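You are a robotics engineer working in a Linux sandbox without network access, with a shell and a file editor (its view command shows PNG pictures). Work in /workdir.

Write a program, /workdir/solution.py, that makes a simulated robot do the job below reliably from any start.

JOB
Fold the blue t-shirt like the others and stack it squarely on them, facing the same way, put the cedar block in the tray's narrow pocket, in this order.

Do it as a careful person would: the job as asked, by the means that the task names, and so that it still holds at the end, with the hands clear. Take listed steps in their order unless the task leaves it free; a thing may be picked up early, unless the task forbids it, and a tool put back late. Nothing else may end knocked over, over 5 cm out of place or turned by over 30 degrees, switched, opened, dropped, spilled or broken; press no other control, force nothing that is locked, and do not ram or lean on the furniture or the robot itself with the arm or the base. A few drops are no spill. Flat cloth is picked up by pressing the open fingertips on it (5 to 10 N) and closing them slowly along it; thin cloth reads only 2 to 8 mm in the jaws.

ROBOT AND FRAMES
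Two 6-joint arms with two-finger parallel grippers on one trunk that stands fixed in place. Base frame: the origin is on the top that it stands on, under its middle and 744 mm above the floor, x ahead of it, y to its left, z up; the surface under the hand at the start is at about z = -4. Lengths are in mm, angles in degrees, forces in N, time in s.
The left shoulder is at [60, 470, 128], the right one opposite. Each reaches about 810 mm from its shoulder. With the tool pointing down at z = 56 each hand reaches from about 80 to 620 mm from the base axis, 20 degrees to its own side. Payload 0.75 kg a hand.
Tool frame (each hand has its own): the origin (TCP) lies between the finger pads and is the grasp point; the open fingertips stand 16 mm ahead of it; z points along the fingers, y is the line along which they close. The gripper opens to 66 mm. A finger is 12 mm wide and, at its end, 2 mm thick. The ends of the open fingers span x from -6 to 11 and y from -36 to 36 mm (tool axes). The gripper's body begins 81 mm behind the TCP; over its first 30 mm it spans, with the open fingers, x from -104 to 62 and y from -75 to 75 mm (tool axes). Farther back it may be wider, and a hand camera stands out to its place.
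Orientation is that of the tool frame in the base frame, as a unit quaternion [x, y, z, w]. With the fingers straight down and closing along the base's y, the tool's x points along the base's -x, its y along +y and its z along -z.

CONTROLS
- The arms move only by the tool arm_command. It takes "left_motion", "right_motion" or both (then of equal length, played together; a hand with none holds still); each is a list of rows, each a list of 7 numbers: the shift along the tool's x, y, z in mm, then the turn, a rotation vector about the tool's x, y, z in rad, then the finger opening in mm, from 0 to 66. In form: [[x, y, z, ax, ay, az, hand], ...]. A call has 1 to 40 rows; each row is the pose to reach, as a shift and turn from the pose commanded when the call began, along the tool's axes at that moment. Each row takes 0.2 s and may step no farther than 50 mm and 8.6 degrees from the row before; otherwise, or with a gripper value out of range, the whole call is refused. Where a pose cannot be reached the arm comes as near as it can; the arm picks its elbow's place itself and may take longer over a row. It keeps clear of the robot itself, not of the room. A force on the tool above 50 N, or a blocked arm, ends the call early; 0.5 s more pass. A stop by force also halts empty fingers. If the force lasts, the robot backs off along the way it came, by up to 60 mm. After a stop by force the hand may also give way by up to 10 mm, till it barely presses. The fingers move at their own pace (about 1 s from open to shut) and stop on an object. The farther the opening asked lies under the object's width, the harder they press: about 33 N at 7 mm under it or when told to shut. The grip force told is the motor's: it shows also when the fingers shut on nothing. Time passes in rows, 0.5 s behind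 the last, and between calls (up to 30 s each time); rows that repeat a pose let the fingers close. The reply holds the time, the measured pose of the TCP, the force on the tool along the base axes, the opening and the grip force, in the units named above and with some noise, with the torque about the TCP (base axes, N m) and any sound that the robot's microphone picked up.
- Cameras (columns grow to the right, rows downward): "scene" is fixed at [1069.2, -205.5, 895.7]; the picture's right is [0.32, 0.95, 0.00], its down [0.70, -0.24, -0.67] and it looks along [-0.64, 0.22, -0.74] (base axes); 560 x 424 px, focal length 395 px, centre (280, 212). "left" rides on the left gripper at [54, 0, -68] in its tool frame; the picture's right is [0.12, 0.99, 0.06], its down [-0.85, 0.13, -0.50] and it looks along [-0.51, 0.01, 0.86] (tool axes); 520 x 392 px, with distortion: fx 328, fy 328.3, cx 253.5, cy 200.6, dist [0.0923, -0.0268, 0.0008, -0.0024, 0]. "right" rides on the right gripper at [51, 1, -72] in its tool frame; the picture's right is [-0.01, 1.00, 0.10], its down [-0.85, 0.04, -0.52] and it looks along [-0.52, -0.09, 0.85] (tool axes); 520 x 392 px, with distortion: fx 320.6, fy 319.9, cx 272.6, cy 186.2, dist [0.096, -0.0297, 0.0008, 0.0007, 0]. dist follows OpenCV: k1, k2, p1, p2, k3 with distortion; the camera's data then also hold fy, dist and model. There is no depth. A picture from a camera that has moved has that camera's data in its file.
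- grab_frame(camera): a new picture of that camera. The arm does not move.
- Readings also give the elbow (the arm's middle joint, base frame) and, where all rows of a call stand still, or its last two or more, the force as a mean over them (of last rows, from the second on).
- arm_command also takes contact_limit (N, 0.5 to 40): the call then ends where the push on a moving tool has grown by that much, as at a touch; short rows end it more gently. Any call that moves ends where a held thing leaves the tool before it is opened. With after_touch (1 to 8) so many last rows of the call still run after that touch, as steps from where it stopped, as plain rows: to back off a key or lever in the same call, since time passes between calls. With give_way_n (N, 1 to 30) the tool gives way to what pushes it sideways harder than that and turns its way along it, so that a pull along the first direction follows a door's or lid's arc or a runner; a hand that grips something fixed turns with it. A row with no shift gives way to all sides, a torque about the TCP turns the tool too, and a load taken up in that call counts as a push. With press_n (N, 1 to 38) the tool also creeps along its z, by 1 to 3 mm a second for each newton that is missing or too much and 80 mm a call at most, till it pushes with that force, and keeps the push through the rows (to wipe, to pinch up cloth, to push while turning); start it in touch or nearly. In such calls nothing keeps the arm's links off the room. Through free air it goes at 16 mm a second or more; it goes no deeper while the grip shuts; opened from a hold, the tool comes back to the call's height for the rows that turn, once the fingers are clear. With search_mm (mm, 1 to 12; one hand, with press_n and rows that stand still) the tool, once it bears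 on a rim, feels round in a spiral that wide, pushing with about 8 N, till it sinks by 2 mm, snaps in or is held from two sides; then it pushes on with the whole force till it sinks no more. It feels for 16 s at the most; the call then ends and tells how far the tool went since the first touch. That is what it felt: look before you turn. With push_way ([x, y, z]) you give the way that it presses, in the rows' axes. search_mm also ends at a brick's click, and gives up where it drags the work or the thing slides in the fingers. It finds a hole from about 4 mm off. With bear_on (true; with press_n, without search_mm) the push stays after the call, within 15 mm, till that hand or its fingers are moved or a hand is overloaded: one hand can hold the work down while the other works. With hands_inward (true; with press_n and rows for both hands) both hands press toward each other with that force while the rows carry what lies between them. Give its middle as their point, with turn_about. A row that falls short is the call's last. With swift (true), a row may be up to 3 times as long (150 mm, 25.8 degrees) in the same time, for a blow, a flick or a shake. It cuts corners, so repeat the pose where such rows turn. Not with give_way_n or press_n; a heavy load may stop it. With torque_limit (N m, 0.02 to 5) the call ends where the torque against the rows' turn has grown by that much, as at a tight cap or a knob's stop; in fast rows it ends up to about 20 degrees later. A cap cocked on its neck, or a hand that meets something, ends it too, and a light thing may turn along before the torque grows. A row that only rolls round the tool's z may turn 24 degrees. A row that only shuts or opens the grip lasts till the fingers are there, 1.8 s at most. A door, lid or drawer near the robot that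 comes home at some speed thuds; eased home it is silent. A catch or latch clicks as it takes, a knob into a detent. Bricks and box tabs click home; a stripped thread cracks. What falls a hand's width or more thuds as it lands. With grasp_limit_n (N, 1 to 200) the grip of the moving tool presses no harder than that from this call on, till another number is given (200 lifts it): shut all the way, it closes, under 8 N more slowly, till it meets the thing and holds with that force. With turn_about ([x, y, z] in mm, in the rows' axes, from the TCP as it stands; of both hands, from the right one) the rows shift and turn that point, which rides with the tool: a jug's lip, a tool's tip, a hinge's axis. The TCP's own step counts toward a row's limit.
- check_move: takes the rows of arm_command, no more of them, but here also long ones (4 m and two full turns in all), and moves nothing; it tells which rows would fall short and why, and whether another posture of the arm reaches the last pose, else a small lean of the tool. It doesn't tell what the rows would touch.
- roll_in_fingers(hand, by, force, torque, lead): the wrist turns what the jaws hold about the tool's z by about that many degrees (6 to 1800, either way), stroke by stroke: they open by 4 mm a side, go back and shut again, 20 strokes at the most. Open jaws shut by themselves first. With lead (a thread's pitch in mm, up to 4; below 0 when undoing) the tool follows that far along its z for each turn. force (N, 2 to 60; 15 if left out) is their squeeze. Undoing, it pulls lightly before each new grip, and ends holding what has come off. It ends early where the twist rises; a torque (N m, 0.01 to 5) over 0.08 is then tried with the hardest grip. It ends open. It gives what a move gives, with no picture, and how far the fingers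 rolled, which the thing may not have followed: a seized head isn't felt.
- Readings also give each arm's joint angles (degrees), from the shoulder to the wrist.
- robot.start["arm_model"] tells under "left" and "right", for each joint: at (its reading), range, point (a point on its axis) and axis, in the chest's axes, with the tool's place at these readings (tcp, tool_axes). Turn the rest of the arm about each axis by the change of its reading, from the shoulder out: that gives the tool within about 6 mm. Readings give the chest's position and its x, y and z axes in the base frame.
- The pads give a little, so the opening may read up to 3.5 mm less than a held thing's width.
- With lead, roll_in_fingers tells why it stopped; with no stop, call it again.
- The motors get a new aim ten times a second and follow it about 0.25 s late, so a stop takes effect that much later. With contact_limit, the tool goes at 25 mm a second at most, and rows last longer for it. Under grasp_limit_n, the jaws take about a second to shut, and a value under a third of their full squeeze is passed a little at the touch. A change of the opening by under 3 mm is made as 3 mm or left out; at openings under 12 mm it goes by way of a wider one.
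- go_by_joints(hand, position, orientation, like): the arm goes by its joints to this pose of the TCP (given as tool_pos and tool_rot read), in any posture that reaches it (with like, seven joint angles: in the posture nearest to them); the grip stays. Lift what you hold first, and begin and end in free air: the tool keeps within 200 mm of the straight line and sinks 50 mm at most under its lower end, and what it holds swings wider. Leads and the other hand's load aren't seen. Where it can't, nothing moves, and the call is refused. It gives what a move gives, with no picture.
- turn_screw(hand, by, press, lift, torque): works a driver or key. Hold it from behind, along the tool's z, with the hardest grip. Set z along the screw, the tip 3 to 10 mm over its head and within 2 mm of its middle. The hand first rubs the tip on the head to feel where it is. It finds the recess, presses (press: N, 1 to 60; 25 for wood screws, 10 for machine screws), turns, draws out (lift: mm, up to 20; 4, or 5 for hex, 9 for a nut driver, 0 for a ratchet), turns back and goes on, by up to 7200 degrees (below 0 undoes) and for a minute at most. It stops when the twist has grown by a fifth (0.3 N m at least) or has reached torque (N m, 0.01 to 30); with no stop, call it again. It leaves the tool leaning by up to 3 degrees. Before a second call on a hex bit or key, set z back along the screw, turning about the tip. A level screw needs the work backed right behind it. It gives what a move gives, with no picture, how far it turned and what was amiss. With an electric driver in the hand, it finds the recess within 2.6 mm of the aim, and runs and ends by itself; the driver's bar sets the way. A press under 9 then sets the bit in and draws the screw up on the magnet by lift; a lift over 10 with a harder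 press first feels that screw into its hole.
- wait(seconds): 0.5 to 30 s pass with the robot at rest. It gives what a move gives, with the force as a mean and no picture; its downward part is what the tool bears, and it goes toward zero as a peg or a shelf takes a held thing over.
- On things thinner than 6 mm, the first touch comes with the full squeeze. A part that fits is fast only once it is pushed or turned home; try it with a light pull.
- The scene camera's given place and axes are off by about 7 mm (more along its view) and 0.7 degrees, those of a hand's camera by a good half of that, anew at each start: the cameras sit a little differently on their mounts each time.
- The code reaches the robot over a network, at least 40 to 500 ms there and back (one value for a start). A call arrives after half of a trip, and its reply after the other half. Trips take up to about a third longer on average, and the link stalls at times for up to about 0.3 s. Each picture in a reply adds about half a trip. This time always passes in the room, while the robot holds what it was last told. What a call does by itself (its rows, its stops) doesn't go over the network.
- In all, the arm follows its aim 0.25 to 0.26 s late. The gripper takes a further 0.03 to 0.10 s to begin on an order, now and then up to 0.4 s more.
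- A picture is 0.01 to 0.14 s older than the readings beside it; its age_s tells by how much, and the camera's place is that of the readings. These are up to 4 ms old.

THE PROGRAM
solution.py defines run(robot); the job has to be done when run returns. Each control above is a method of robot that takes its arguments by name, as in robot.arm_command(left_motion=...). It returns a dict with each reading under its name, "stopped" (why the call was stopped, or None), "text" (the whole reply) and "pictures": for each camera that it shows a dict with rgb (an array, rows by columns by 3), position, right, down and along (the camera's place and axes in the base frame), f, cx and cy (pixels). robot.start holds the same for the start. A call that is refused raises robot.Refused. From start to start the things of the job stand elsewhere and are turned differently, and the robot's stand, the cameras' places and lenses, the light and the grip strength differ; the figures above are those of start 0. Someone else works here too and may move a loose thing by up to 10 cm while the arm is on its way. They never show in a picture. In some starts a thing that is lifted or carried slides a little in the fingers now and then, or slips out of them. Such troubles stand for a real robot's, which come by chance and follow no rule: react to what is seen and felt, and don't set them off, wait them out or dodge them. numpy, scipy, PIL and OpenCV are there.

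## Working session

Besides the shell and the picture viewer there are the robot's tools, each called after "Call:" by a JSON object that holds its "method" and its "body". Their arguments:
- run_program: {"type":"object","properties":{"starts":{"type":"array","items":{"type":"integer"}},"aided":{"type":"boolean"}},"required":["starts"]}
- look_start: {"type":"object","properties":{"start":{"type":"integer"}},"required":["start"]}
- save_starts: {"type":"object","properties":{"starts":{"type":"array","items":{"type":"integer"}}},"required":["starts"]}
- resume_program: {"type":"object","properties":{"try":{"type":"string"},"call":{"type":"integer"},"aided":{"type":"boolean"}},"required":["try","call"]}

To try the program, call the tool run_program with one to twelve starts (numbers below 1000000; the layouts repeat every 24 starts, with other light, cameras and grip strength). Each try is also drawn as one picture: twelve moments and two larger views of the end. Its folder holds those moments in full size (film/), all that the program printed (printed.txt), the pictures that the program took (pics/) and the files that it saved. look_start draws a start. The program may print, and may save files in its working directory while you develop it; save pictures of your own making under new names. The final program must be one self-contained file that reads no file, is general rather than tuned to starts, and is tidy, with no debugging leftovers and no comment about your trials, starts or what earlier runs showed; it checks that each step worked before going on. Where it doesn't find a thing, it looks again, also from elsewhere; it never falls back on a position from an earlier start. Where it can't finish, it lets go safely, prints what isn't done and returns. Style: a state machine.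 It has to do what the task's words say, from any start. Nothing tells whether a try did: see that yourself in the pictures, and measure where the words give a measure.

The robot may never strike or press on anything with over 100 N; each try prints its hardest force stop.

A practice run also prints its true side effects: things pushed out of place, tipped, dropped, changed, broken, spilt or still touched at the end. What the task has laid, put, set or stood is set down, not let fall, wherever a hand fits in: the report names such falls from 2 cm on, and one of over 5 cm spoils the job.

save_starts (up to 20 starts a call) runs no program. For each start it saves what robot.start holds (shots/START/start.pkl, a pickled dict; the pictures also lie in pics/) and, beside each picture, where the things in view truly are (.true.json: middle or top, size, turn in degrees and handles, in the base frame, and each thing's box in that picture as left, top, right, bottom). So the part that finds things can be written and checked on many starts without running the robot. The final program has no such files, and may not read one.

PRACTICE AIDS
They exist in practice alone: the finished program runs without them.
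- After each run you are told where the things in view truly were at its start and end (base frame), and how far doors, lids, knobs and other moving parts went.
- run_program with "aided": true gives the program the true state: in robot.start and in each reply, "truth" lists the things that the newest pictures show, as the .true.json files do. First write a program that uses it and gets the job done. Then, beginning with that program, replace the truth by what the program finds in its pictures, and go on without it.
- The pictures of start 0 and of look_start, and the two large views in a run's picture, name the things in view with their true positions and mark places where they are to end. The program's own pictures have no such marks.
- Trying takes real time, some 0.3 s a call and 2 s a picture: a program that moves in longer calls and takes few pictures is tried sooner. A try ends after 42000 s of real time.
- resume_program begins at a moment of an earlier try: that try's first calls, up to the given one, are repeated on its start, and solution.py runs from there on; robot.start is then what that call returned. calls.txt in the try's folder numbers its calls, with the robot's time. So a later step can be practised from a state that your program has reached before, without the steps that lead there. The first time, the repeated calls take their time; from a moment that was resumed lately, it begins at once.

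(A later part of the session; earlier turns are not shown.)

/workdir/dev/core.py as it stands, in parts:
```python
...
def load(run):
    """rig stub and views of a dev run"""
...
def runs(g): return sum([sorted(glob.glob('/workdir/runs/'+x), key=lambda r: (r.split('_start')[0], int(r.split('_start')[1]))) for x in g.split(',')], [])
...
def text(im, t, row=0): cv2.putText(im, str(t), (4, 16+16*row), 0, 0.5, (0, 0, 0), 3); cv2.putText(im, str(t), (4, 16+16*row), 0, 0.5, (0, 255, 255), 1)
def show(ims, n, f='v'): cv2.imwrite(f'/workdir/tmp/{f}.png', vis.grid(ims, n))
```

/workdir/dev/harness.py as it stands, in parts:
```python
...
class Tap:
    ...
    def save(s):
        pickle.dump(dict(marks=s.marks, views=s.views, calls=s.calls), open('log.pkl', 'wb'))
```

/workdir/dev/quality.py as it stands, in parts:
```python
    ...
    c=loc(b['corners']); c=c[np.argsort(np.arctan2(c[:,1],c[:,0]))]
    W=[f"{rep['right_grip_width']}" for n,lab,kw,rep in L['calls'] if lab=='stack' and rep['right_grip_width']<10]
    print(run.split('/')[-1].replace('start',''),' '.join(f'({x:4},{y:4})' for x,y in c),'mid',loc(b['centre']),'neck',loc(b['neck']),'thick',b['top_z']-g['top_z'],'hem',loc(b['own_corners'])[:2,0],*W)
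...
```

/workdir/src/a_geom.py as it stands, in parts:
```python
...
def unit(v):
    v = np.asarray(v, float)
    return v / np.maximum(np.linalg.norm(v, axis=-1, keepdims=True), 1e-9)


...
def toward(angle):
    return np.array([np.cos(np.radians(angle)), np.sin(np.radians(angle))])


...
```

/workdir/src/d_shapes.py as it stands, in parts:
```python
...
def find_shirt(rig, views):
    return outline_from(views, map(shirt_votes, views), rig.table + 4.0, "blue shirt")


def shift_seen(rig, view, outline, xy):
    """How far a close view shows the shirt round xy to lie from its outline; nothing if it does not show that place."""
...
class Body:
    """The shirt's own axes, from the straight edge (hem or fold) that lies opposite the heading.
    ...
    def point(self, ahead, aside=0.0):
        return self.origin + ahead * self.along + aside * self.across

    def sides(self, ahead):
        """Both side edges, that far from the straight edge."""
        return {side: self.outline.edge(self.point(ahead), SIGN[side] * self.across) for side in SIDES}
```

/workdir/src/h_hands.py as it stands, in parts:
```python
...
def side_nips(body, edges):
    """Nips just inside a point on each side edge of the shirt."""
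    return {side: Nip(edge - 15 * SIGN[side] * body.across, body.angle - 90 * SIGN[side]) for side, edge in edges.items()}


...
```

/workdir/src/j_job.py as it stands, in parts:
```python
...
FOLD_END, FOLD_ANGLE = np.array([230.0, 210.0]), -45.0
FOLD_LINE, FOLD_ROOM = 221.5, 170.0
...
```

View /workdir/tmp/v2.png

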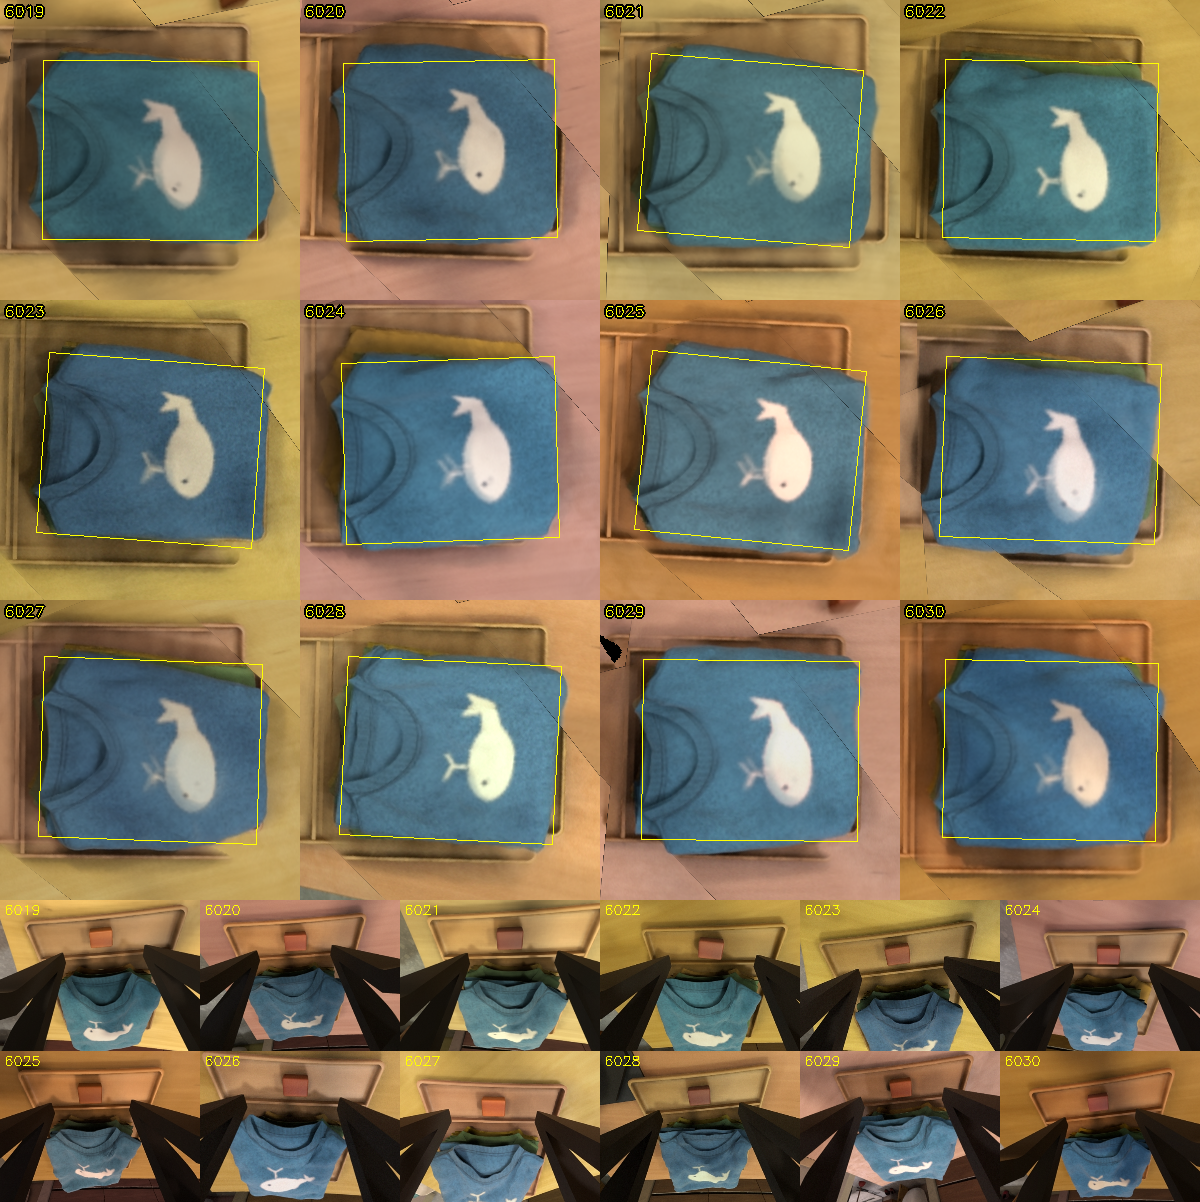

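Call:
{"method": "run_program", "body": {"starts": [6031,6032,6033,6034,6035,6036,6037,6038,6039,6040,6041,6042]}}

```text
start 6031: the program ran to its end; ended at 391 s after 271 calls; force stops 0; side effects: none; picture: runs/067_start6031/film.png
truly, at the start (base frame, mm): blue whale t-shirt middle [611.0, 355.0, 28.0], its own corners (two of the hem, then the upper outer ends) [[582.0, 336.0, 6.0], [609.0, 335.0, -1.0], [688.0, 285.0, -2.0], [560.0, 445.0, -1.0]], the middle of its top edge [649.0, 382.0, -1.0], 21% lying open; cedar block middle [449.0, 430.0, 8.0], turned 146.0 degrees; tray's narrow pocket top [327.0, -396.0, 2.0], turned 88.0 degrees; folded green t-shirt middle [478.0, -402.0, 32.0]; bamboo wardrobe tray middle [446.0, -400.0, 5.0], turned 88.0 degrees; folded yellow t-shirt middle [480.0, -399.0, 12.0]
truly, at the end (base frame, mm): blue whale t-shirt middle [496.0, -402.0, 53.0], its own corners (two of the hem, then the upper outer ends) [[392.0, -415.0, 43.0], [381.0, -345.0, 43.0], [481.0, -439.0, 51.0], [478.0, -373.0, 41.0]], the middle of its top edge [391.0, -395.0, 53.0], 28% lying open; cedar block middle [343.0, -390.0, 12.0], turned -90.0 degrees; tray's narrow pocket top [336.0, -391.0, 2.0], turned 91.0 degrees; folded green t-shirt middle [487.0, -394.0, 30.0]; bamboo wardrobe tray middle [455.0, -389.0, 5.0], turned 91.0 degrees; folded yellow t-shirt middle [489.0, -392.0, 11.0]
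Done.

start 6032: the program ran to its end; ended at 387 s after 283 calls; force stops 0; side effects: none; picture: runs/067_start6032/film.png
truly, at the start (base frame, mm): blue whale t-shirt middle [427.0, 371.0, 25.0], its own corners (two of the hem, then the upper outer ends) [[393.0, 370.0, 3.0], [416.0, 356.0, -4.0], [457.0, 272.0, -4.0], [430.0, 475.0, -4.0]], the middle of its top edge [474.0, 375.0, -4.0], 21% lying open; cedar block middle [335.0, 411.0, 5.0], turned -22.0 degrees; tray's narrow pocket top [336.0, -322.0, 0.0], turned 80.0 degrees; folded green t-shirt middle [495.0, -352.0, 29.0]; bamboo wardrobe tray middle [462.0, -345.0, 3.0], turned 80.0 degrees; folded yellow t-shirt middle [498.0, -350.0, 9.0]
truly, at the end (base frame, mm): blue whale t-shirt middle [515.0, -356.0, 47.0], its own corners (two of the hem, then the upper outer ends) [[406.0, -361.0, 40.0], [434.0, -292.0, 39.0], [464.0, -375.0, 47.0], [514.0, -313.0, 35.0]], the middle of its top edge [409.0, -331.0, 44.0], 28% lying open; cedar block middle [344.0, -325.0, 10.0], turned -101.0 degrees; tray's narrow pocket top [344.0, -318.0, 0.0], turned 80.0 degrees; folded green t-shirt middle [505.0, -353.0, 27.0]; bamboo wardrobe tray middle [470.0, -339.0, 3.0], turned 80.0 degrees; folded yellow t-shirt middle [507.0, -351.0, 9.0]
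Done.

start 6033: the program ran to its end; ended at 410 s after 273 calls; force stops 0; side effects: none; picture: runs/067_start6033/film.png
truly, at the start (base frame, mm): blue whale t-shirt middle [418.0, 425.0, 23.0], its own corners (two of the hem, then the upper outer ends) [[387.0, 411.0, 1.0], [413.0, 406.0, -6.0], [482.0, 343.0, -6.0], [384.0, 522.0, -6.0]], the middle of its top edge [460.0, 445.0, -6.0], 22% lying open; cedar block middle [249.0, 303.0, 5.0], turned 10.0 degrees; tray's narrow pocket top [234.0, -342.0, -2.0], turned 92.0 degrees; folded green t-shirt middle [399.0, -339.0, 27.0]; folded yellow t-shirt middle [401.0, -336.0, 8.0]; bamboo wardrobe tray middle [364.0, -339.0, 1.0], turned 92.0 degrees
truly, at the end (base frame, mm): blue whale t-shirt middle [416.0, -324.0, 49.0], its own corners (two of the hem, then the upper outer ends) [[316.0, -357.0, 39.0], [323.0, -295.0, 39.0], [378.0, -359.0, 48.0], [402.0, -287.0, 36.0]], the middle of its top edge [303.0, -322.0, 44.0], 27% lying open; cedar block middle [233.0, -338.0, 10.0], turned -80.0 degrees; tray's narrow pocket top [239.0, -337.0, -2.0], turned 94.0 degrees; folded green t-shirt middle [404.0, -330.0, 26.0]; folded yellow t-shirt middle [406.0, -327.0, 7.0]; bamboo wardrobe tray middle [368.0, -329.0, 1.0], turned 94.0 degrees
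Done.

start 6034: the program ran to its end; ended at 439 s after 311 calls; force stops 0; side effects: none; picture: runs/067_start6034/film.png
truly, at the start (base frame, mm): blue whale t-shirt middle [275.0, 383.0, 21.0], its own corners (two of the hem, then the upper outer ends) [[243.0, 374.0, -2.0], [268.0, 365.0, -9.0], [327.0, 292.0, -9.0], [256.0, 484.0, -8.0]], the middle of its top edge [320.0, 396.0, -8.0], 21% lying open; cedar block middle [118.0, 346.0, 1.0], turned 148.0 degrees; tray's narrow pocket top [310.0, -428.0, -5.0], turned 113.0 degrees; folded green t-shirt middle [453.0, -367.0, 25.0]; bamboo wardrobe tray middle [422.0, -379.0, -2.0], turned 113.0 degrees; folded yellow t-shirt middle [454.0, -364.0, 5.0]
truly, at the end (base frame, mm): blue whale t-shirt middle [463.0, -360.0, 43.0], its own corners (two of the hem, then the upper outer ends) [[385.0, -420.0, 35.0], [369.0, -378.0, 36.0], [436.0, -418.0, 47.0], [418.0, -326.0, 31.0]], the middle of its top edge [358.0, -398.0, 36.0], 27% lying open; cedar block middle [314.0, -412.0, 6.0], turned 107.0 degrees; tray's narrow pocket top [311.0, -414.0, -5.0], turned 114.0 degrees; folded green t-shirt middle [457.0, -356.0, 23.0]; bamboo wardrobe tray middle [423.0, -364.0, -2.0], turned 114.0 degrees; folded yellow t-shirt middle [458.0, -352.0, 4.0]
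Done.

start 6035: the program ran to its end; ended at 412 s after 279 calls; force stops 0; side effects: none; picture: runs/067_start6035/film.png
truly, at the start (base frame, mm): blue whale t-shirt middle [621.0, 252.0, 22.0], its own corners (two of the hem, then the upper outer ends) [[588.0, 245.0, 0.0], [613.0, 235.0, -7.0], [668.0, 159.0, -7.0], [607.0, 355.0, -6.0]], the middle of its top edge [667.0, 264.0, -6.0], 21% lying open; cedar block middle [421.0, 310.0, 4.0], turned 159.0 degrees; tray's narrow pocket top [263.0, -390.0, -3.0], turned 59.0 degrees
truly, at the end (base frame, mm): blue whale t-shirt middle [429.0, -480.0, 47.0], its own corners (two of the hem, then the upper outer ends) [[338.0, -441.0, 38.0], [361.0, -403.0, 37.0], [378.0, -500.0, 47.0], [445.0, -426.0, 35.0]], the middle of its top edge [332.0, -421.0, 45.0], 27% lying open; cedar block middle [273.0, -386.0, 9.0], turned 60.0 degrees; tray's narrow pocket top [272.0, -382.0, -3.0], turned 60.0 degrees; folded green t-shirt middle [418.0, -469.0, 26.0]; folded yellow t-shirt middle [421.0, -468.0, 7.0]; bamboo wardrobe tray middle [387.0, -449.0, 0.0], turned 60.0 degrees
Done.

start 6036: the program ran to its end; ended at 385 s after 271 calls; force stops 0; side effects: none; picture: runs/067_start6036/film.png
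truly, at the start (base frame, mm): blue whale t-shirt middle [566.0, 341.0, 21.0], its own corners (two of the hem, then the upper outer ends) [[533.0, 333.0, -1.0], [558.0, 324.0, -8.0], [616.0, 250.0, -8.0], [548.0, 443.0, -8.0]], the middle of its top edge [611.0, 354.0, -7.0], 21% lying open; cedar block middle [349.0, 348.0, 2.0], turned 131.0 degrees; tray's narrow pocket top [457.0, -387.0, -4.0], turned 89.0 degrees; bamboo wardrobe tray middle [575.0, -388.0, -2.0], turned 89.0 degrees; folded green t-shirt middle [607.0, -389.0, 25.0]; folded yellow t-shirt middle [609.0, -387.0, 5.0]
truly, at the end (base frame, mm): blue whale t-shirt middle [626.0, -375.0, 47.0], its own corners (two of the hem, then the upper outer ends) [[528.0, -399.0, 36.0], [545.0, -315.0, 45.0], [600.0, -386.0, 44.0], [606.0, -339.0, 34.0]], the middle of its top edge [515.0, -382.0, 42.0], 28% lying open; cedar block middle [463.0, -375.0, 7.0], turned -88.0 degrees; tray's narrow pocket top [459.0, -376.0, -4.0], turned 92.0 degrees; bamboo wardrobe tray middle [578.0, -372.0, -2.0], turned 92.0 degrees; folded green t-shirt middle [608.0, -377.0, 23.0]; folded yellow t-shirt middle [610.0, -375.0, 5.0]
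Done.

start 6037: the program ran to its end; ended at 380 s after 275 calls; force stops 0; side effects: none; picture: runs/067_start6037/film.png
truly, at the start (base frame, mm): blue whale t-shirt middle [484.0, 461.0, 24.0], its own corners (two of the hem, then the upper outer ends) [[453.0, 447.0, 2.0], [479.0, 443.0, -5.0], [549.0, 380.0, -5.0], [449.0, 559.0, -5.0]], the middle of its top edge [526.0, 482.0, -5.0], 21% lying open; cedar block middle [335.0, 424.0, 5.0], turned 54.0 degrees; tray's narrow pocket top [468.0, -338.0, -2.0], turned 71.0 degrees; folded green t-shirt middle [610.0, -388.0, 28.0]; bamboo wardrobe tray middle [580.0, -376.0, 1.0], turned 71.0 degrees; folded yellow t-shirt middle [613.0, -386.0, 8.0]
truly, at the end (base frame, mm): blue whale t-shirt middle [629.0, -386.0, 48.0], its own corners (two of the hem, then the upper outer ends) [[514.0, -386.0, 39.0], [556.0, -323.0, 39.0], [597.0, -408.0, 51.0], [628.0, -344.0, 36.0]], the middle of its top edge [521.0, -357.0, 45.0], 29% lying open; cedar block middle [476.0, -327.0, 9.0], turned -116.0 degrees; tray's narrow pocket top [477.0, -333.0, -2.0], turned 72.0 degrees; bamboo wardrobe tray middle [589.0, -369.0, 1.0], turned 72.0 degrees; folded green t-shirt middle [620.0, -378.0, 26.0]; folded yellow t-shirt middle [621.0, -381.0, 8.0]
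Done.

start 6038: the program ran to its end; ended at 584 s after 304 calls; force stops 0; side effects: none; picture: runs/067_start6038/film.png
truly, at the start (base frame, mm): blue whale t-shirt middle [610.0, 398.0, 22.0], its own corners (two of the hem, then the upper outer ends) [[577.0, 389.0, 0.0], [602.0, 380.0, -7.0], [660.0, 307.0, -7.0], [592.0, 500.0, -7.0]], the middle of its top edge [655.0, 411.0, -7.0], 21% lying open; cedar block middle [409.0, 402.0, 3.0], turned -41.0 degrees; tray's narrow pocket top [292.0, -483.0, -3.0], turned 117.0 degrees; folded green t-shirt middle [436.0, -410.0, 26.0]; folded yellow t-shirt middle [436.0, -406.0, 6.0]; bamboo wardrobe tray middle [405.0, -425.0, 0.0], turned 117.0 degrees
truly, at the end (base frame, mm): blue whale t-shirt middle [489.0, -385.0, 41.0], its own corners (two of the hem, then the upper outer ends) [[521.0, -271.0, 16.0], [524.0, -365.0, 43.0], [442.0, -470.0, 44.0], [400.0, -356.0, 36.0]], the middle of its top edge [352.0, -455.0, 38.0], 31% lying open; cedar block middle [292.0, -474.0, 8.0], turned 119.0 degrees; tray's narrow pocket top [293.0, -472.0, -3.0], turned 118.0 degrees; folded green t-shirt middle [439.0, -396.0, 25.0]; bamboo wardrobe tray middle [405.0, -411.0, 0.0], turned 118.0 degrees; folded yellow t-shirt middle [439.0, -392.0, 6.0]
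check_stack: the shirt does not lie squarely on the pile
check_stack: the shirt does not lie squarely on the pile
Not done: the blue shirt is not folded squarely on the pile

start 6039: the program ran to its end; ended at 1085 s after 640 calls; force stops 0; side effects: none; picture: runs/067_start6039/film.png
truly, at the start (base frame, mm): blue whale t-shirt middle [495.0, 347.0, 29.0], its own corners (two of the hem, then the upper outer ends) [[470.0, 326.0, 7.0], [496.0, 328.0, 0.0], [580.0, 287.0, -1.0], [435.0, 431.0, 0.0]], the middle of its top edge [531.0, 379.0, 0.0], 21% lying open; cedar block middle [354.0, 332.0, 9.0], turned -40.0 degrees; tray's narrow pocket top [338.0, -435.0, 3.0], turned 87.0 degrees
truly, at the end (base frame, mm): blue whale t-shirt middle [517.0, -425.0, 53.0], its own corners (two of the hem, then the upper outer ends) [[412.0, -456.0, 44.0], [422.0, -372.0, 43.0], [487.0, -452.0, 57.0], [498.0, -386.0, 41.0]], the middle of its top edge [406.0, -417.0, 52.0], 27% lying open; cedar block middle [354.0, 331.0, 9.0], turned -41.0 degrees; tray's narrow pocket top [344.0, -422.0, 3.0], turned 90.0 degrees; folded green t-shirt middle [506.0, -426.0, 31.0]; bamboo wardrobe tray middle [470.0, -422.0, 6.0], turned 90.0 degrees; folded yellow t-shirt middle [508.0, -423.0, 13.0]
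park_block: the cedar block is not in sight
park_block: the cedar block is not in sight
park_block: the cedar block is not in sight
park_block: the cedar block is not in sight
park_block: the cedar block is not in sight
park_block: the block is not in the fingers
place_block: the cedar block is not in sight
park_block: the cedar block is not in sight
park_block: the cedar block is not in sight
park_block: the cedar block is not in sight
park_block: the cedar block is not in sight
park_block: the cedar block is not in sight
park_block: the cedar block is not in sight
Not done: the cedar block is not in the tray's narrow pocket

start 6040: the program ran to its end; ended at 493 s after 296 calls; force stops 0; side effects: none; picture: runs/067_start6040/film.png
truly, at the start (base frame, mm): blue whale t-shirt middle [300.0, 407.0, 28.0], its own corners (two of the hem, then the upper outer ends) [[268.0, 399.0, 6.0], [292.0, 390.0, -1.0], [349.0, 315.0, -1.0], [285.0, 509.0, 0.0]], the middle of its top edge [346.0, 419.0, 0.0], 21% lying open; cedar block middle [257.0, 307.0, 8.0], turned 170.0 degrees; tray's narrow pocket top [273.0, -365.0, 3.0], turned 94.0 degrees; folded green t-shirt middle [437.0, -355.0, 33.0]; folded yellow t-shirt middle [439.0, -353.0, 13.0]; bamboo wardrobe tray middle [402.0, -356.0, 6.0], turned 94.0 degrees
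truly, at the end (base frame, mm): blue whale t-shirt middle [463.0, -353.0, 53.0], its own corners (two of the hem, then the upper outer ends) [[360.0, -376.0, 44.0], [355.0, -324.0, 43.0], [421.0, -402.0, 52.0], [464.0, -296.0, 41.0]], the middle of its top edge [356.0, -367.0, 56.0], 27% lying open; cedar block middle [282.0, -368.0, 13.0], turned 94.0 degrees; tray's narrow pocket top [281.0, -366.0, 3.0], turned 94.0 degrees; folded green t-shirt middle [446.0, -355.0, 31.0]; bamboo wardrobe tray middle [410.0, -356.0, 6.0], turned 94.0 degrees; folded yellow t-shirt middle [448.0, -352.0, 12.0]
return_tray: a move ended early: stopped in row 9 (right hand): the held thing left the tool; the commanded pose is now the measured one
Done.

start 6041: the program ran to its end; ended at 480 s after 279 calls; force stops 0; side effects: none; picture: runs/067_start6041/film.png
truly, at the start (base frame, mm): blue whale t-shirt middle [581.0, 341.0, 30.0], its own corners (two of the hem, then the upper outer ends) [[549.0, 332.0, 8.0], [574.0, 323.0, 1.0], [635.0, 252.0, 1.0], [560.0, 443.0, 1.0]], the middle of its top edge [626.0, 356.0, 1.0], 21% lying open; cedar block middle [416.0, 396.0, 10.0], turned -104.0 degrees; tray's narrow pocket top [287.0, -400.0, 5.0], turned 78.0 degrees; folded green t-shirt middle [436.0, -453.0, 35.0]; folded yellow t-shirt middle [439.0, -451.0, 15.0]; bamboo wardrobe tray middle [415.0, -427.0, 8.0], turned 78.0 degrees
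truly, at the end (base frame, mm): blue whale t-shirt middle [460.0, -451.0, 54.0], its own corners (two of the hem, then the upper outer ends) [[356.0, -443.0, 46.0], [383.0, -389.0, 45.0], [423.0, -477.0, 53.0], [436.0, -418.0, 43.0]], the middle of its top edge [354.0, -419.0, 53.0], 29% lying open; cedar block middle [299.0, -392.0, 16.0], turned 80.0 degrees; tray's narrow pocket top [299.0, -392.0, 5.0], turned 79.0 degrees; folded green t-shirt middle [450.0, -443.0, 33.0]; folded yellow t-shirt middle [453.0, -441.0, 14.0]; bamboo wardrobe tray middle [428.0, -417.0, 8.0], turned 79.0 degrees
Done.

start 6042: the program ran to its end; ended at 376 s after 270 calls; force stops 0; side effects: none; picture: runs/067_start6042/film.png
truly, at the start (base frame, mm): blue whale t-shirt middle [504.0, 247.0, 21.0], its own corners (two of the hem, then the upper outer ends) [[471.0, 252.0, -1.0], [490.0, 234.0, -8.0], [513.0, 143.0, -8.0], [529.0, 347.0, -8.0]], the middle of its top edge [551.0, 241.0, -8.0], 22% lying open; cedar block middle [290.0, 323.0, 1.0], turned -166.0 degrees; tray's narrow pocket top [230.0, -559.0, -5.0], turned 107.0 degrees
truly, at the end (base frame, mm): blue whale t-shirt middle [383.0, -501.0, 46.0], its own corners (two of the hem, then the upper outer ends) [[288.0, -576.0, 36.0], [278.0, -494.0, 37.0], [369.0, -545.0, 42.0], [346.0, -471.0, 34.0]], the middle of its top edge [280.0, -534.0, 42.0], 27% lying open; cedar block middle [234.0, -551.0, 6.0], turned 111.0 degrees; tray's narrow pocket top [233.0, -550.0, -5.0], turned 110.0 degrees; folded green t-shirt middle [370.0, -504.0, 23.0]; folded yellow t-shirt middle [371.0, -501.0, 5.0]; bamboo wardrobe tray middle [342.0, -510.0, -2.0], turned 110.0 degrees
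Done.
```

Call:
{"method": "save_starts", "body": {"starts": [6031,6032,6033,6034,6035,6036,6037,6038,6039,6040,6041,6042]}}

```text
shots/6031: start.pkl, pics/000_scene.true.json, pics/000_right.true.json, pics/000_left.true.json
shots/6032: start.pkl, pics/000_scene.true.json, pics/000_right.true.json, pics/000_left.true.json
shots/6033: start.pkl, pics/000_scene.true.json, pics/000_right.true.json, pics/000_left.true.json
shots/6034: start.pkl, pics/000_scene.true.json, pics/000_right.true.json, pics/000_left.true.json
shots/6035: start.pkl, pics/000_scene.true.json, pics/000_right.true.json, pics/000_left.true.json
shots/6036: start.pkl, pics/000_scene.true.json, pics/000_right.true.json, pics/000_left.true.json
shots/6037: start.pkl, pics/000_scene.true.json, pics/000_right.true.json, pics/000_left.true.json
shots/6038: start.pkl, pics/000_scene.true.json, pics/000_right.true.json, pics/000_left.true.json
shots/6039: start.pkl, pics/000_scene.true.json, pics/000_right.true.json, pics/000_left.true.json
shots/6040: start.pkl, pics/000_scene.true.json, pics/000_right.true.json, pics/000_left.true.json
shots/6041: start.pkl, pics/000_scene.true.json, pics/000_right.true.json, pics/000_left.true.json
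shots/6042: start.pkl, pics/000_scene.true.json, pics/000_right.true.json, pics/000_left.true.json
```

```bash
cd /workdir && ls runs | grep ^067 | sort -r | timeout 575 xargs -P2 -n1 python3 dev/replay.py | grep -v "not in sight" | tr '\n' ' '
```

```text
/workdir/runs/067_start6041 Done. /workdir/runs/067_start6042 Done. /workdir/runs/067_start6039 diverged at 92 arm_command /workdir/runs/067_start6040 Done. /workdir/runs/067_start6038 check_stack: the shirt does not lie squarely on the pile check_stack: the shirt does not lie squarely on the pile Not done: the blue shirt is not folded squarely on the pile /workdir/runs/067_start6037 Done. /workdir/runs/067_start6036 Done. /workdir/runs/067_start6035 Done. /workdir/runs/067_start6034 Done. /workdir/runs/067_start6033 Done. /workdir/runs/067_start6032 Done. /workdir/runs/067_start6031 Done. 
```

```bash
cd /workdir/dev && cat > t5.py <<'E'
from core import *
ims=[]
def small(v,t=''):
    im=cv2.resize(v.rgb.astype(np.uint8)[...,::-1].copy(),(312,235)); text(im,f'{v.label[:12]} {v.n} {t}'); return im
rig,V,L=load('/workdir/runs/067_start6038')
W=[v for v in V if v.state=='halve']+[v for v in V if v.state=='stack'][2:]+[v for v in V if v.state=='check_stack'][1:3]
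ims+=map(small,W)
rig,V,L=load('/workdir/runs/067_start6039')
W=[v for v in V if v.state=='park_block' and v.camera=='left']
ims+=map(small,W[:2]+[v for v in W if v.position[2]<230][:8])
show(ims,5)
E
python3 t5.py
```

```text
(no output)
```

View /workdir/tmp/v.png

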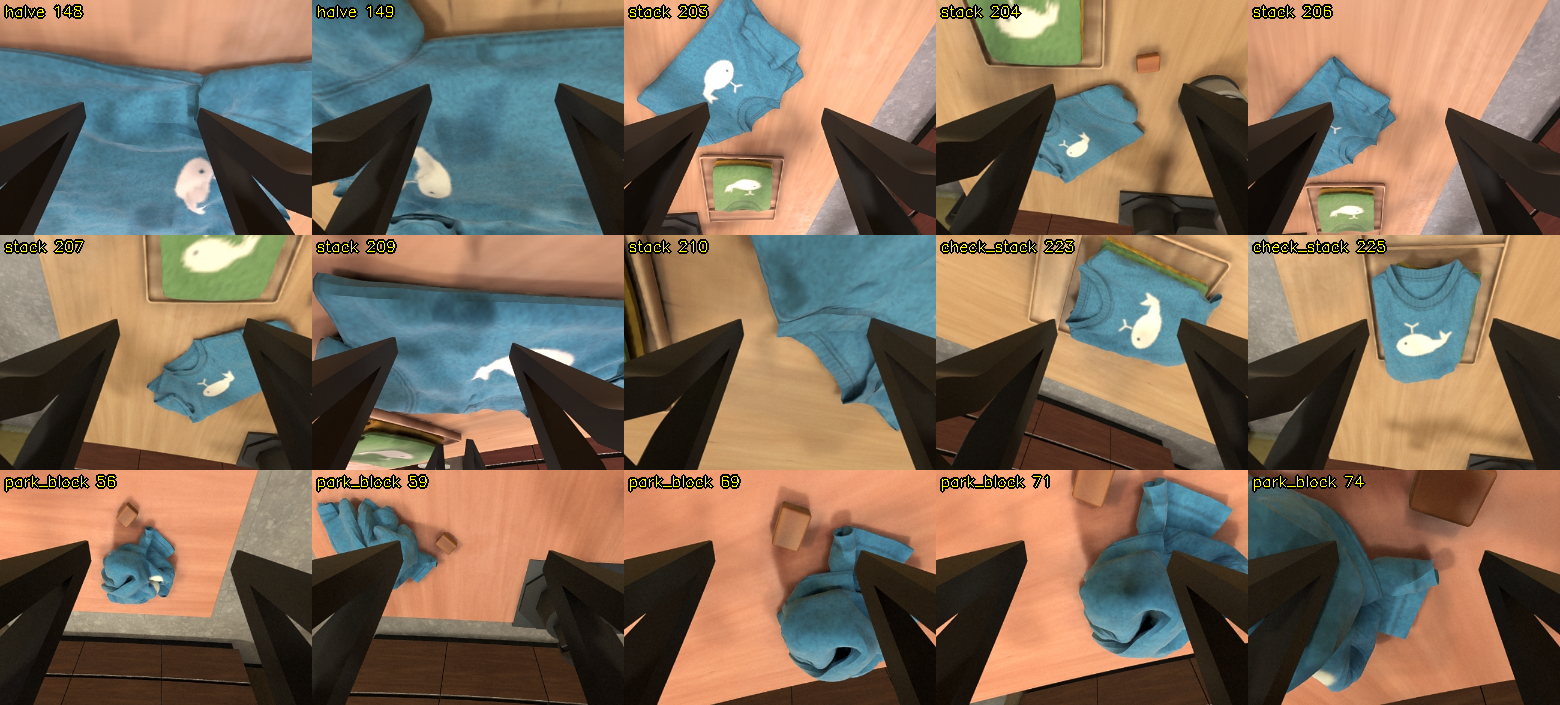

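```bash
cd /workdir/dev && cat hems.py | head -30; cat > t9.py <<'E'
from core import *
R=[]
for run in runs('048_*,05[0468]_*,06[1357]_*')[int(sys.argv[1])::2]:
    try: rig,V,L=load(run)
    except Exception: continue
    if 'stack' not in L['marks']: continue
    n=L['marks']['halve']['n']; flat=find_shirt(rig,[v for v in V if v.n<=n][-6:]); b0=Body(flat,0.0)
    H=[v for v in V if v.label=='halve']; nips=side_nips(b0,b0.sides(FOLD_LINE))
    sh=[shift_seen(rig,v,flat,nips[v.camera].place)@b0.along for v in H]
    S=[v for v in V if v.label=='stack']; s=find_shirt(rig,S[:6]); b=Body(s,FOLD_ANGLE,FOLD_ROOM)
    e=[(s.edge(b.point(60,a),b.along)-b.origin)@b.along for a in(-80,0,80)]
    edge=s.edge(b.point(60,-80),b.along)
    R.append([int(run[-4:]),b0.long,b0.waviness,b0.angle,*sh,b.long,*e,shift_seen(rig,S[7],s,edge+14*toward(b.angle+145))@b.along])
np.save(f'/workdir/tmp/h{sys.argv[1]}.npy',R)
E
(timeout 570 python3 t9.py 0 & timeout 570 python3 t9.py 1; wait); python3 -c "
import numpy as np; np.set_printoptions(precision=1,suppress=True,linewidth=200)
R=np.r_[np.load('/workdir/tmp/h0.npy'),np.load('/workdir/tmp/h1.npy')]
print(len(R),'n flatlong wavy angle shL shR long eR eM eL shStack'); print(np.percentile(R,[0,5,50,95,100],axis=0)); print(R[R[:,0]==6038]); print(R[np.argsort(-R[:,7])[:8]]); print(R[np.argsort(R[:,5])[:5]])"
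```

```text
from core import *
for run in runs(sys.argv[1]):
    rig,V,L=load(run); M=L['marks']
    if 'halve' not in M: continue
    n=M['halve']['n']
    def ol(m):
        v=m['extra']['shirt']; return Outline(Grid(v[0], v[0]+(np.array(v[3])-.5)*v[1], v[1]), np.unpackbits(v[2])[:np.prod(v[3])].reshape(v[3]) > 0)
    b0=Body(ol(M['halve']),0)
    t0=[v.truth['blue whale t-shirt'] for v in V if v.n<=n and v.truth and 'blue whale t-shirt' in v.truth][-1]
    W=[v for v in V if v.n>n and v.state=='inspect'][:6]
    if len(W)<4: continue
    W=[v for v in W if v.label==W[0].label]
    o=find_shirt(rig,W); b=Body(o,-45); t=[v.truth['blue whale t-shirt'] for v in W if 'blue whale t-shirt' in v.truth][-1]
    loc=lambda b,p:np.round((np.array(p)[...,:2]-b.origin)@np.c_[b.along,b.across]).astype(int).tolist()
    P=M['halve']['extra']['pile']
    print(run.split('/')[-1],f"pile {P['long']:.0f}x{P['wide']:.0f} L{b0.long:.0f} neck",loc(b0,t0['neck']),'hem',loc(b0,t0['own_corners'])[:2],f'| l{b.long:.0f} neck',loc(b,t['neck']),'hem',loc(b,t['own_corners'])[:2],'edge',loc(b,o.edge(b.point(60,-70),b.along))[0])
103 n flatlong wavy angle shL shR long eR eM eL shStack
[[3000.   405.8    1.   -13.5   -3.2   -1.7  211.6  201.   207.   208.    -1.1]
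 [3005.1  415.8    2.   -12.    -1.4   -0.3  215.7  203.   209.   208.    -1.1]
 [5022.   429.     3.   -10.     0.     0.   220.8  209.   214.   212.     1. ]
 [6035.9  441.2    6.    -8.6    1.7    1.2  227.2  218.   222.   219.9    3.2]
 [6042.   446.7    9.    -8.     1.8    2.9  236.1  227.   224.   221.     5.3]]
[[6038.   430.9    2.   -11.5    0.     0.   230.1  213.   218.   209.     2.1]]
[[6006.   424.6    6.    -9.     0.     0.   225.8  227.   224.   220.     0. ]
 [4021.   431.1    4.   -11.     0.    -0.3  220.8  220.   222.   220.    -1.1]
 [6005.   424.9    7.    -8.     0.     0.   219.9  220.   219.   216.     0. ]
 [6031.   433.8    6.   -11.     0.     2.9  219.8  220.   219.   215.     1. ]
 [6013.   424.9    9.   -11.    -0.3   -0.3  222.   218.   221.   221.     0. ]
 [6028.   416.4    3.    -9.     1.7    0.   217.1  218.   217.   217.     0. ]
 [6015.   434.4    3.   -10.5    0.3   -0.3  220.4  218.   221.   219.     0. ]
 [6040.   429.     3.    -9.5    0.2   -0.2  221.4  218.   221.   218.    -1.1]]
[[3008.   421.4    4.   -10.5    0.3   -1.7  224.8  211.   222.   211.     1. ]
 [6032.   430.8    1.   -10.     0.    -1.7  223.9  204.   214.   212.     0. ]
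 [4024.   443.2    2.   -10.5    0.    -0.5  223.7  207.   211.   210.     0. ]
 [4014.   428.9    1.   -13.5    0.4   -0.4  220.2  209.   215.   211.     1. ]
 [4023.   418.6    3.   -12.     0.3   -0.3  222.3  209.   213.   210.     0. ]]
```

View /workdir/runs/067_start6038/film.png

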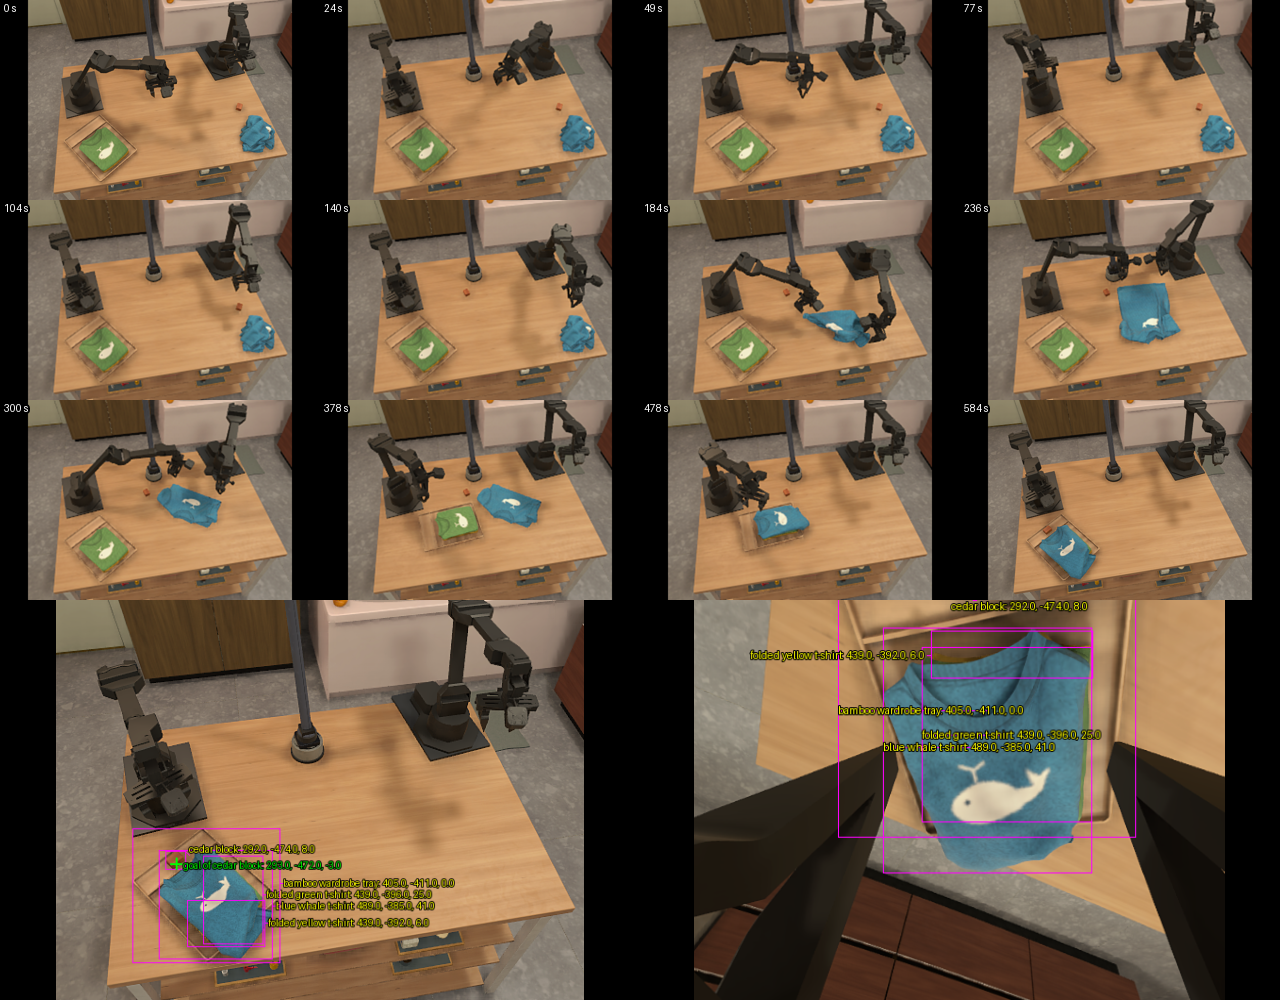

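```bash
cd /workdir; cat dev/build.py dev/probe.py dev/g6.py dev/g8.py; grep "==" runs/067_start6038/dev.txt | tr '\n' ' '; cat dev/stacks.py
```

```text
#!/usr/bin/env python3
"""build.py experiment [run mark]"""
import sys,glob,pickle,base64,os
os.chdir('/workdir')
if not os.path.exists('tmp/starts.pkl'):
    pickle.dump({round(float(pickle.load(open(f,'rb'))['pictures']['scene']['position'][0]),1):int(f.split('/')[1]) for f in glob.glob('shots/*/start.pkl')},open('tmp/starts.pkl','wb'))
out=''.join(open(f).read() for f in sorted(glob.glob('src/[a-y]_*.py')))+open('dev/harness.py').read()
out+=f"STARTS = {pickle.load(open('tmp/starts.pkl','rb'))}\n"
if len(sys.argv)>2:
    run=glob.glob('runs/'+sys.argv[2])[0]; m=pickle.load(open(run+'/log.pkl','rb'))['marks'][sys.argv[3]]
    out+=f"RESUME = pickle.loads(base64.b64decode({base64.b64encode(pickle.dumps(m))!r}))\n"; print('resume',run,m['n'])
else: out+="RESUME = None\n"
for e in sys.argv[1].split(','): out+=open(f'dev/{e}.py').read()
open('solution.py','w').write(out); compile(out,'solution.py','exec')
def spy(name, show=lambda r: r):
    f = globals()[name]
    def g(*a, **k):
        try: r = f(*a, **k)
        except Trouble as e: log('    ~', name, 'TROUBLE', e); raise
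        log('    ~', name, show(r)); return r
    globals()[name] = g
Box.__repr__ = lambda b: f'Box({b.middle} {b.angle:.1f}° {b.long:.0f}x{b.wide:.0f})'
def _bodies(o): return int(o.area/100), *[f'[{b.angle:.0f}° w{b.width:.0f} wav{b.waviness:.0f} l{b.long:.0f} chest{length(np.subtract(*b.sides(FOLD_LINE).values())):.0f} {b.origin}]' for b in (Body(o, 0), Body(o, -45))]
for _n in ('calibrate', 'shift_seen', 'find_block', 'block_near', 'block_in', 'fit_tray', 'crowding'): spy(_n)
spy('folded_shirt', lambda r: r[:2]); spy('find_shirt', _bodies)
def _state(name):
    f = getattr(Job, name)
    def g(self):
        T = self.rig.robot
        T.mark(name, **{k: (dict(vars(v)) if isinstance(v, Box) else (v.grid.low, v.grid.cell, np.packbits(v.mask), v.mask.shape) if isinstance(v, Outline) else set(v) if isinstance(v, set) else v) for k, v in vars(self).items() if k != 'rig'})
        try: return f(self)
        except (Trouble, T.Refused) as e: log('!! TROUBLE', name, e); raise
        finally: T.save()
    setattr(Job, name, g)
def run(robot):
    T = Tap(robot); job = Job(T); T.attach(job.rig)
    if RESUME:
        for k, v in RESUME['extra'].items():
            if isinstance(v, dict): v = Box(**v)
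            elif isinstance(v, tuple): v = Outline(Grid(v[0], v[0]+(np.array(v[3])-.5)*v[1], v[1]), np.unpackbits(v[2])[:np.prod(v[3])].reshape(v[3]) > 0)
            setattr(job, k, v)
        Job.gauge = lambda s: RESUME['name']
    for n in Job.TRIES: _state(n)
    try: job.run(); T.mark('end')
    except Exception as e: log(traceback.format_exc()); print(repr(e))
    finally: T.save()
_smooth = Job.smooth
def smooth(self):
    r = _smooth(self); self.rig.robot.grab_frame('scene'); return r
Job.smooth = smooth
_guide = guide_tray
def guide_tray(rig, hold, places):
    try: _guide(rig, hold, places)
    finally:
        T = rig.robot; T.grab_frame('right'); p, t = T.thing('pocket'), T.thing('bamboo')
        log('    ## tip', round(rig.right.tip[2] - rig.table, 1), 'w', rig.right.opening, 'pocket', p and p.get('top'), 'tray', t and t.get('centre'), 'table', round(rig.table, 1), 'hold', hold)
== gauge 0 == survey 44 == park_block 54 == draw_out 73 == inspect 89 == spread 98 == inspect+ 105 == lay_flat 114 == inspect++ 121 == lay_flat+ 130 == inspect+++ 137 == halve 146 == inspect++++ 153 == fetch_tray 162 == fetch_tray+ 189 == stack 198 == smooth 215 == check_stack 218 == check_stack+ 231 == return_tray 244 == return_tray+ 281 == place_block 288 == end 304 """stacks.py runs : halved shirt with pinch spots, and two views of the stack"""
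from core import *
ims=[]
for run in runs(sys.argv[1]):
    rig,V,L=load(run)
    if 'check_stack' not in L['marks']: continue
    P=Box(**L['marks']['check_stack']['extra']['pile'])
    lab=[k for k in L['marks'] if k.startswith('stack')][-1]
    W=[v for v in V if v.label==lab][:6]; o=find_shirt(rig,W); b=Body(o,-45); c=o.middle; g=Grid(c-210,c+210,1.4); im=mosaic(W,g,rig.table+8); line(im,g,o.rim)
    e=o.edge(b.point(100,-87),b.along); dot(im,g,e-26*b.along,(0,255,0)); dot(im,g,b.point(15,-78),(0,255,0)); text(im,run.split('start')[1])
    t=W[-1].truth.get('blue whale t-shirt')
    if t:
        for p in t['own_corners']+[t['neck']]: dot(im,g,p,r=2)
    ims.append(im)
    W=[v for v in V if v.label=='check_stack']
    c=P.middle; g=Grid(c-150,c+150,1.0)
    for w in W[0],W[-1]:
        im=mosaic([w],g,rig.table+62); line(im,g,P.corners()); ims.append(im)
show(ims,6)
```

```bash
cd /workdir/dev && python3 stacks.py '033_*,034_*,041_*' 2>&1 | cut -c1-220 | tail -45
```

```text
(no output)
```

```bash
cd /workdir/dev && cat > t10.py <<'E'
from core import *
for run in runs(sys.argv[1]):
    L=pickle.load(open(run+'/log.pkl','rb'))
    C=[c for c in L['calls'] if 'press_n' in c[2] and c[1] in('stack','halve')]
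    if not C or C[-1][1]!='stack': continue
    n=C[-1][0]; nx=[c for c in L['calls'] if c[0]>n][0]
    tr=lambda W:[t for v in W for t in v['truth'] or [] if t['name'].startswith('blue')]
    a=tr([v for v in L['views'] if v['n']<n]); z=tr([v for v in L['views'] if v['label']=='check_stack'])
    if not a or not z: continue
    a,z=a[-1],z[-1]; h=np.array(a['own_corners'])[:2,:2]; u=unit(h[1]-h[0]); al=np.array([u[1],-u[0]]); al*=np.sign(al@toward(-45))
    w=lambda c:(c[3]['left_grip_width'],c[3]['right_grip_width'])
    print(run.split('/')[-1].replace('start',''),'halve',w(C[0]),'stack',w(C[-1]),w(nx),'neck-hem %.0f'%((a['neck'][:2]-h[0])@al),'after',[int(p[1]-z['neck'][1]) for p in z['own_corners'][:2]])
E
python3 t10.py '03[3-9]_*,04[01]_*'
```

```text
033_0 halve (3.1, 3.1) stack (4.7, 3.7) (4.3, 3.4) neck-hem 7 after [-10, -7]
033_6 halve (2.6, 5.9) stack (3.7, 3.6) (3.4, 3.0) neck-hem -1 after [-19, 1]
033_9 halve (2.9, 4.6) stack (2.9, 4.1) (2.6, 4.1) neck-hem 7 after [2, 10]
033_11 halve (6.7, 5.2) stack (4.1, 3.7) (3.3, 3.3) neck-hem 8 after [0, 2]
033_12 halve (3.1, 3.6) stack (3.8, 2.9) (3.4, 2.7) neck-hem -8 after [-34, -13]
033_13 halve (3.4, 6.0) stack (4.9, 3.7) (4.4, 3.7) neck-hem 11 after [-1, 7]
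033_15 halve (4.4, 3.3) stack (5.0, 4.1) (4.6, 4.0) neck-hem 6 after [10, 1]
033_16 halve (3.6, 4.8) stack (2.4, 4.6) (2.2, 4.0) neck-hem 2 after [0, 1]
033_17 halve (7.3, 4.5) stack (3.8, 4.2) (2.5, 4.0) neck-hem 5 after [-13, 15]
033_19 halve (6.3, 6.5) stack (4.8, 4.4) (4.4, 4.2) neck-hem 18 after [20, 28]
033_20 halve (2.2, 3.4) stack (4.3, 3.6) (3.8, 3.6) neck-hem 3 after [-13, 13]
033_22 halve (3.1, 3.4) stack (4.4, 3.8) (3.4, 3.6) neck-hem 15 after [-19, 13]
034_97 halve (2.4, 3.5) stack (5.4, 3.5) (4.6, 3.2) neck-hem 2 after [7, 15]
034_98 halve (3.5, 3.1) stack (3.9, 3.9) (3.5, 3.5) neck-hem 11 after [-11, 12]
034_99 halve (3.1, 3.7) stack (4.8, 4.9) (4.4, 4.1) neck-hem 5 after [1, 9]
034_100 halve (5.4, 3.0) stack (4.6, 3.8) (4.3, 3.5) neck-hem 7 after [1, 14]
034_101 halve (7.0, 3.3) stack (4.4, 3.7) (3.7, 3.7) neck-hem 2 after [13, 2]
034_103 halve (2.2, 3.2) stack (4.3, 4.2) (4.2, 3.4) neck-hem 7 after [7, 21]
034_104 halve (6.3, 6.3) stack (4.4, 4.2) (4.0, 4.0) neck-hem 12 after [15, 17]
034_106 halve (3.1, 4.1) stack (6.5, 3.4) (4.4, 3.4) neck-hem 11 after [5, 7]
034_110 halve (3.4, 3.8) stack (6.6, 5.3) (5.1, 3.4) neck-hem 28 after [7, 36]
034_114 halve (2.9, 7.6) stack (6.5, 3.6) (5.2, 3.4) neck-hem 20 after [13, 13]
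034_117 halve (5.3, 4.8) stack (3.1, 3.6) (2.4, 3.4) neck-hem -22 after [-41, -6]
034_119 halve (4.4, 3.2) stack (4.6, 4.1) (3.6, 4.1) neck-hem -2 after [-4, 5]
041_120 halve (5.0, 3.1) stack (4.1, 3.8) (3.6, 3.6) neck-hem 17 after [10, 19]
041_126 halve (3.5, 3.0) stack (4.7, 4.5) (4.5, 4.3) neck-hem -1 after [-9, 8]
041_129 halve (3.0, 3.9) stack (5.7, 5.1) (4.5, 4.5) neck-hem 14 after [9, 23]
041_131 halve (4.7, 4.4) stack (2.4, 4.3) (2.3, 4.2) neck-hem 12 after [2, 19]
041_132 halve (5.6, 7.6) stack (4.8, 4.8) (4.0, 4.4) neck-hem 20 after [17, 18]
041_133 halve (5.8, 4.4) stack (3.1, 6.1) (2.4, 3.7) neck-hem 20 after [8, 24]
041_135 halve (3.5, 7.8) stack (3.9, 5.1) (2.5, 4.8) neck-hem 16 after [-9, 18]
041_137 halve (5.0, 7.8) stack (4.8, 4.8) (4.6, 4.6) neck-hem 22 after [13, 24]
041_139 halve (3.1, 2.0) stack (4.1, 4.8) (3.4, 4.1) neck-hem 16 after [33, 36]
041_140 halve (6.4, 4.3) stack (5.0, 3.6) (4.6, 3.5) neck-hem 12 after [-1, 10]
041_141 halve (6.1, 5.2) stack (3.1, 4.0) (2.9, 3.6) neck-hem 21 after [15, 33]
```

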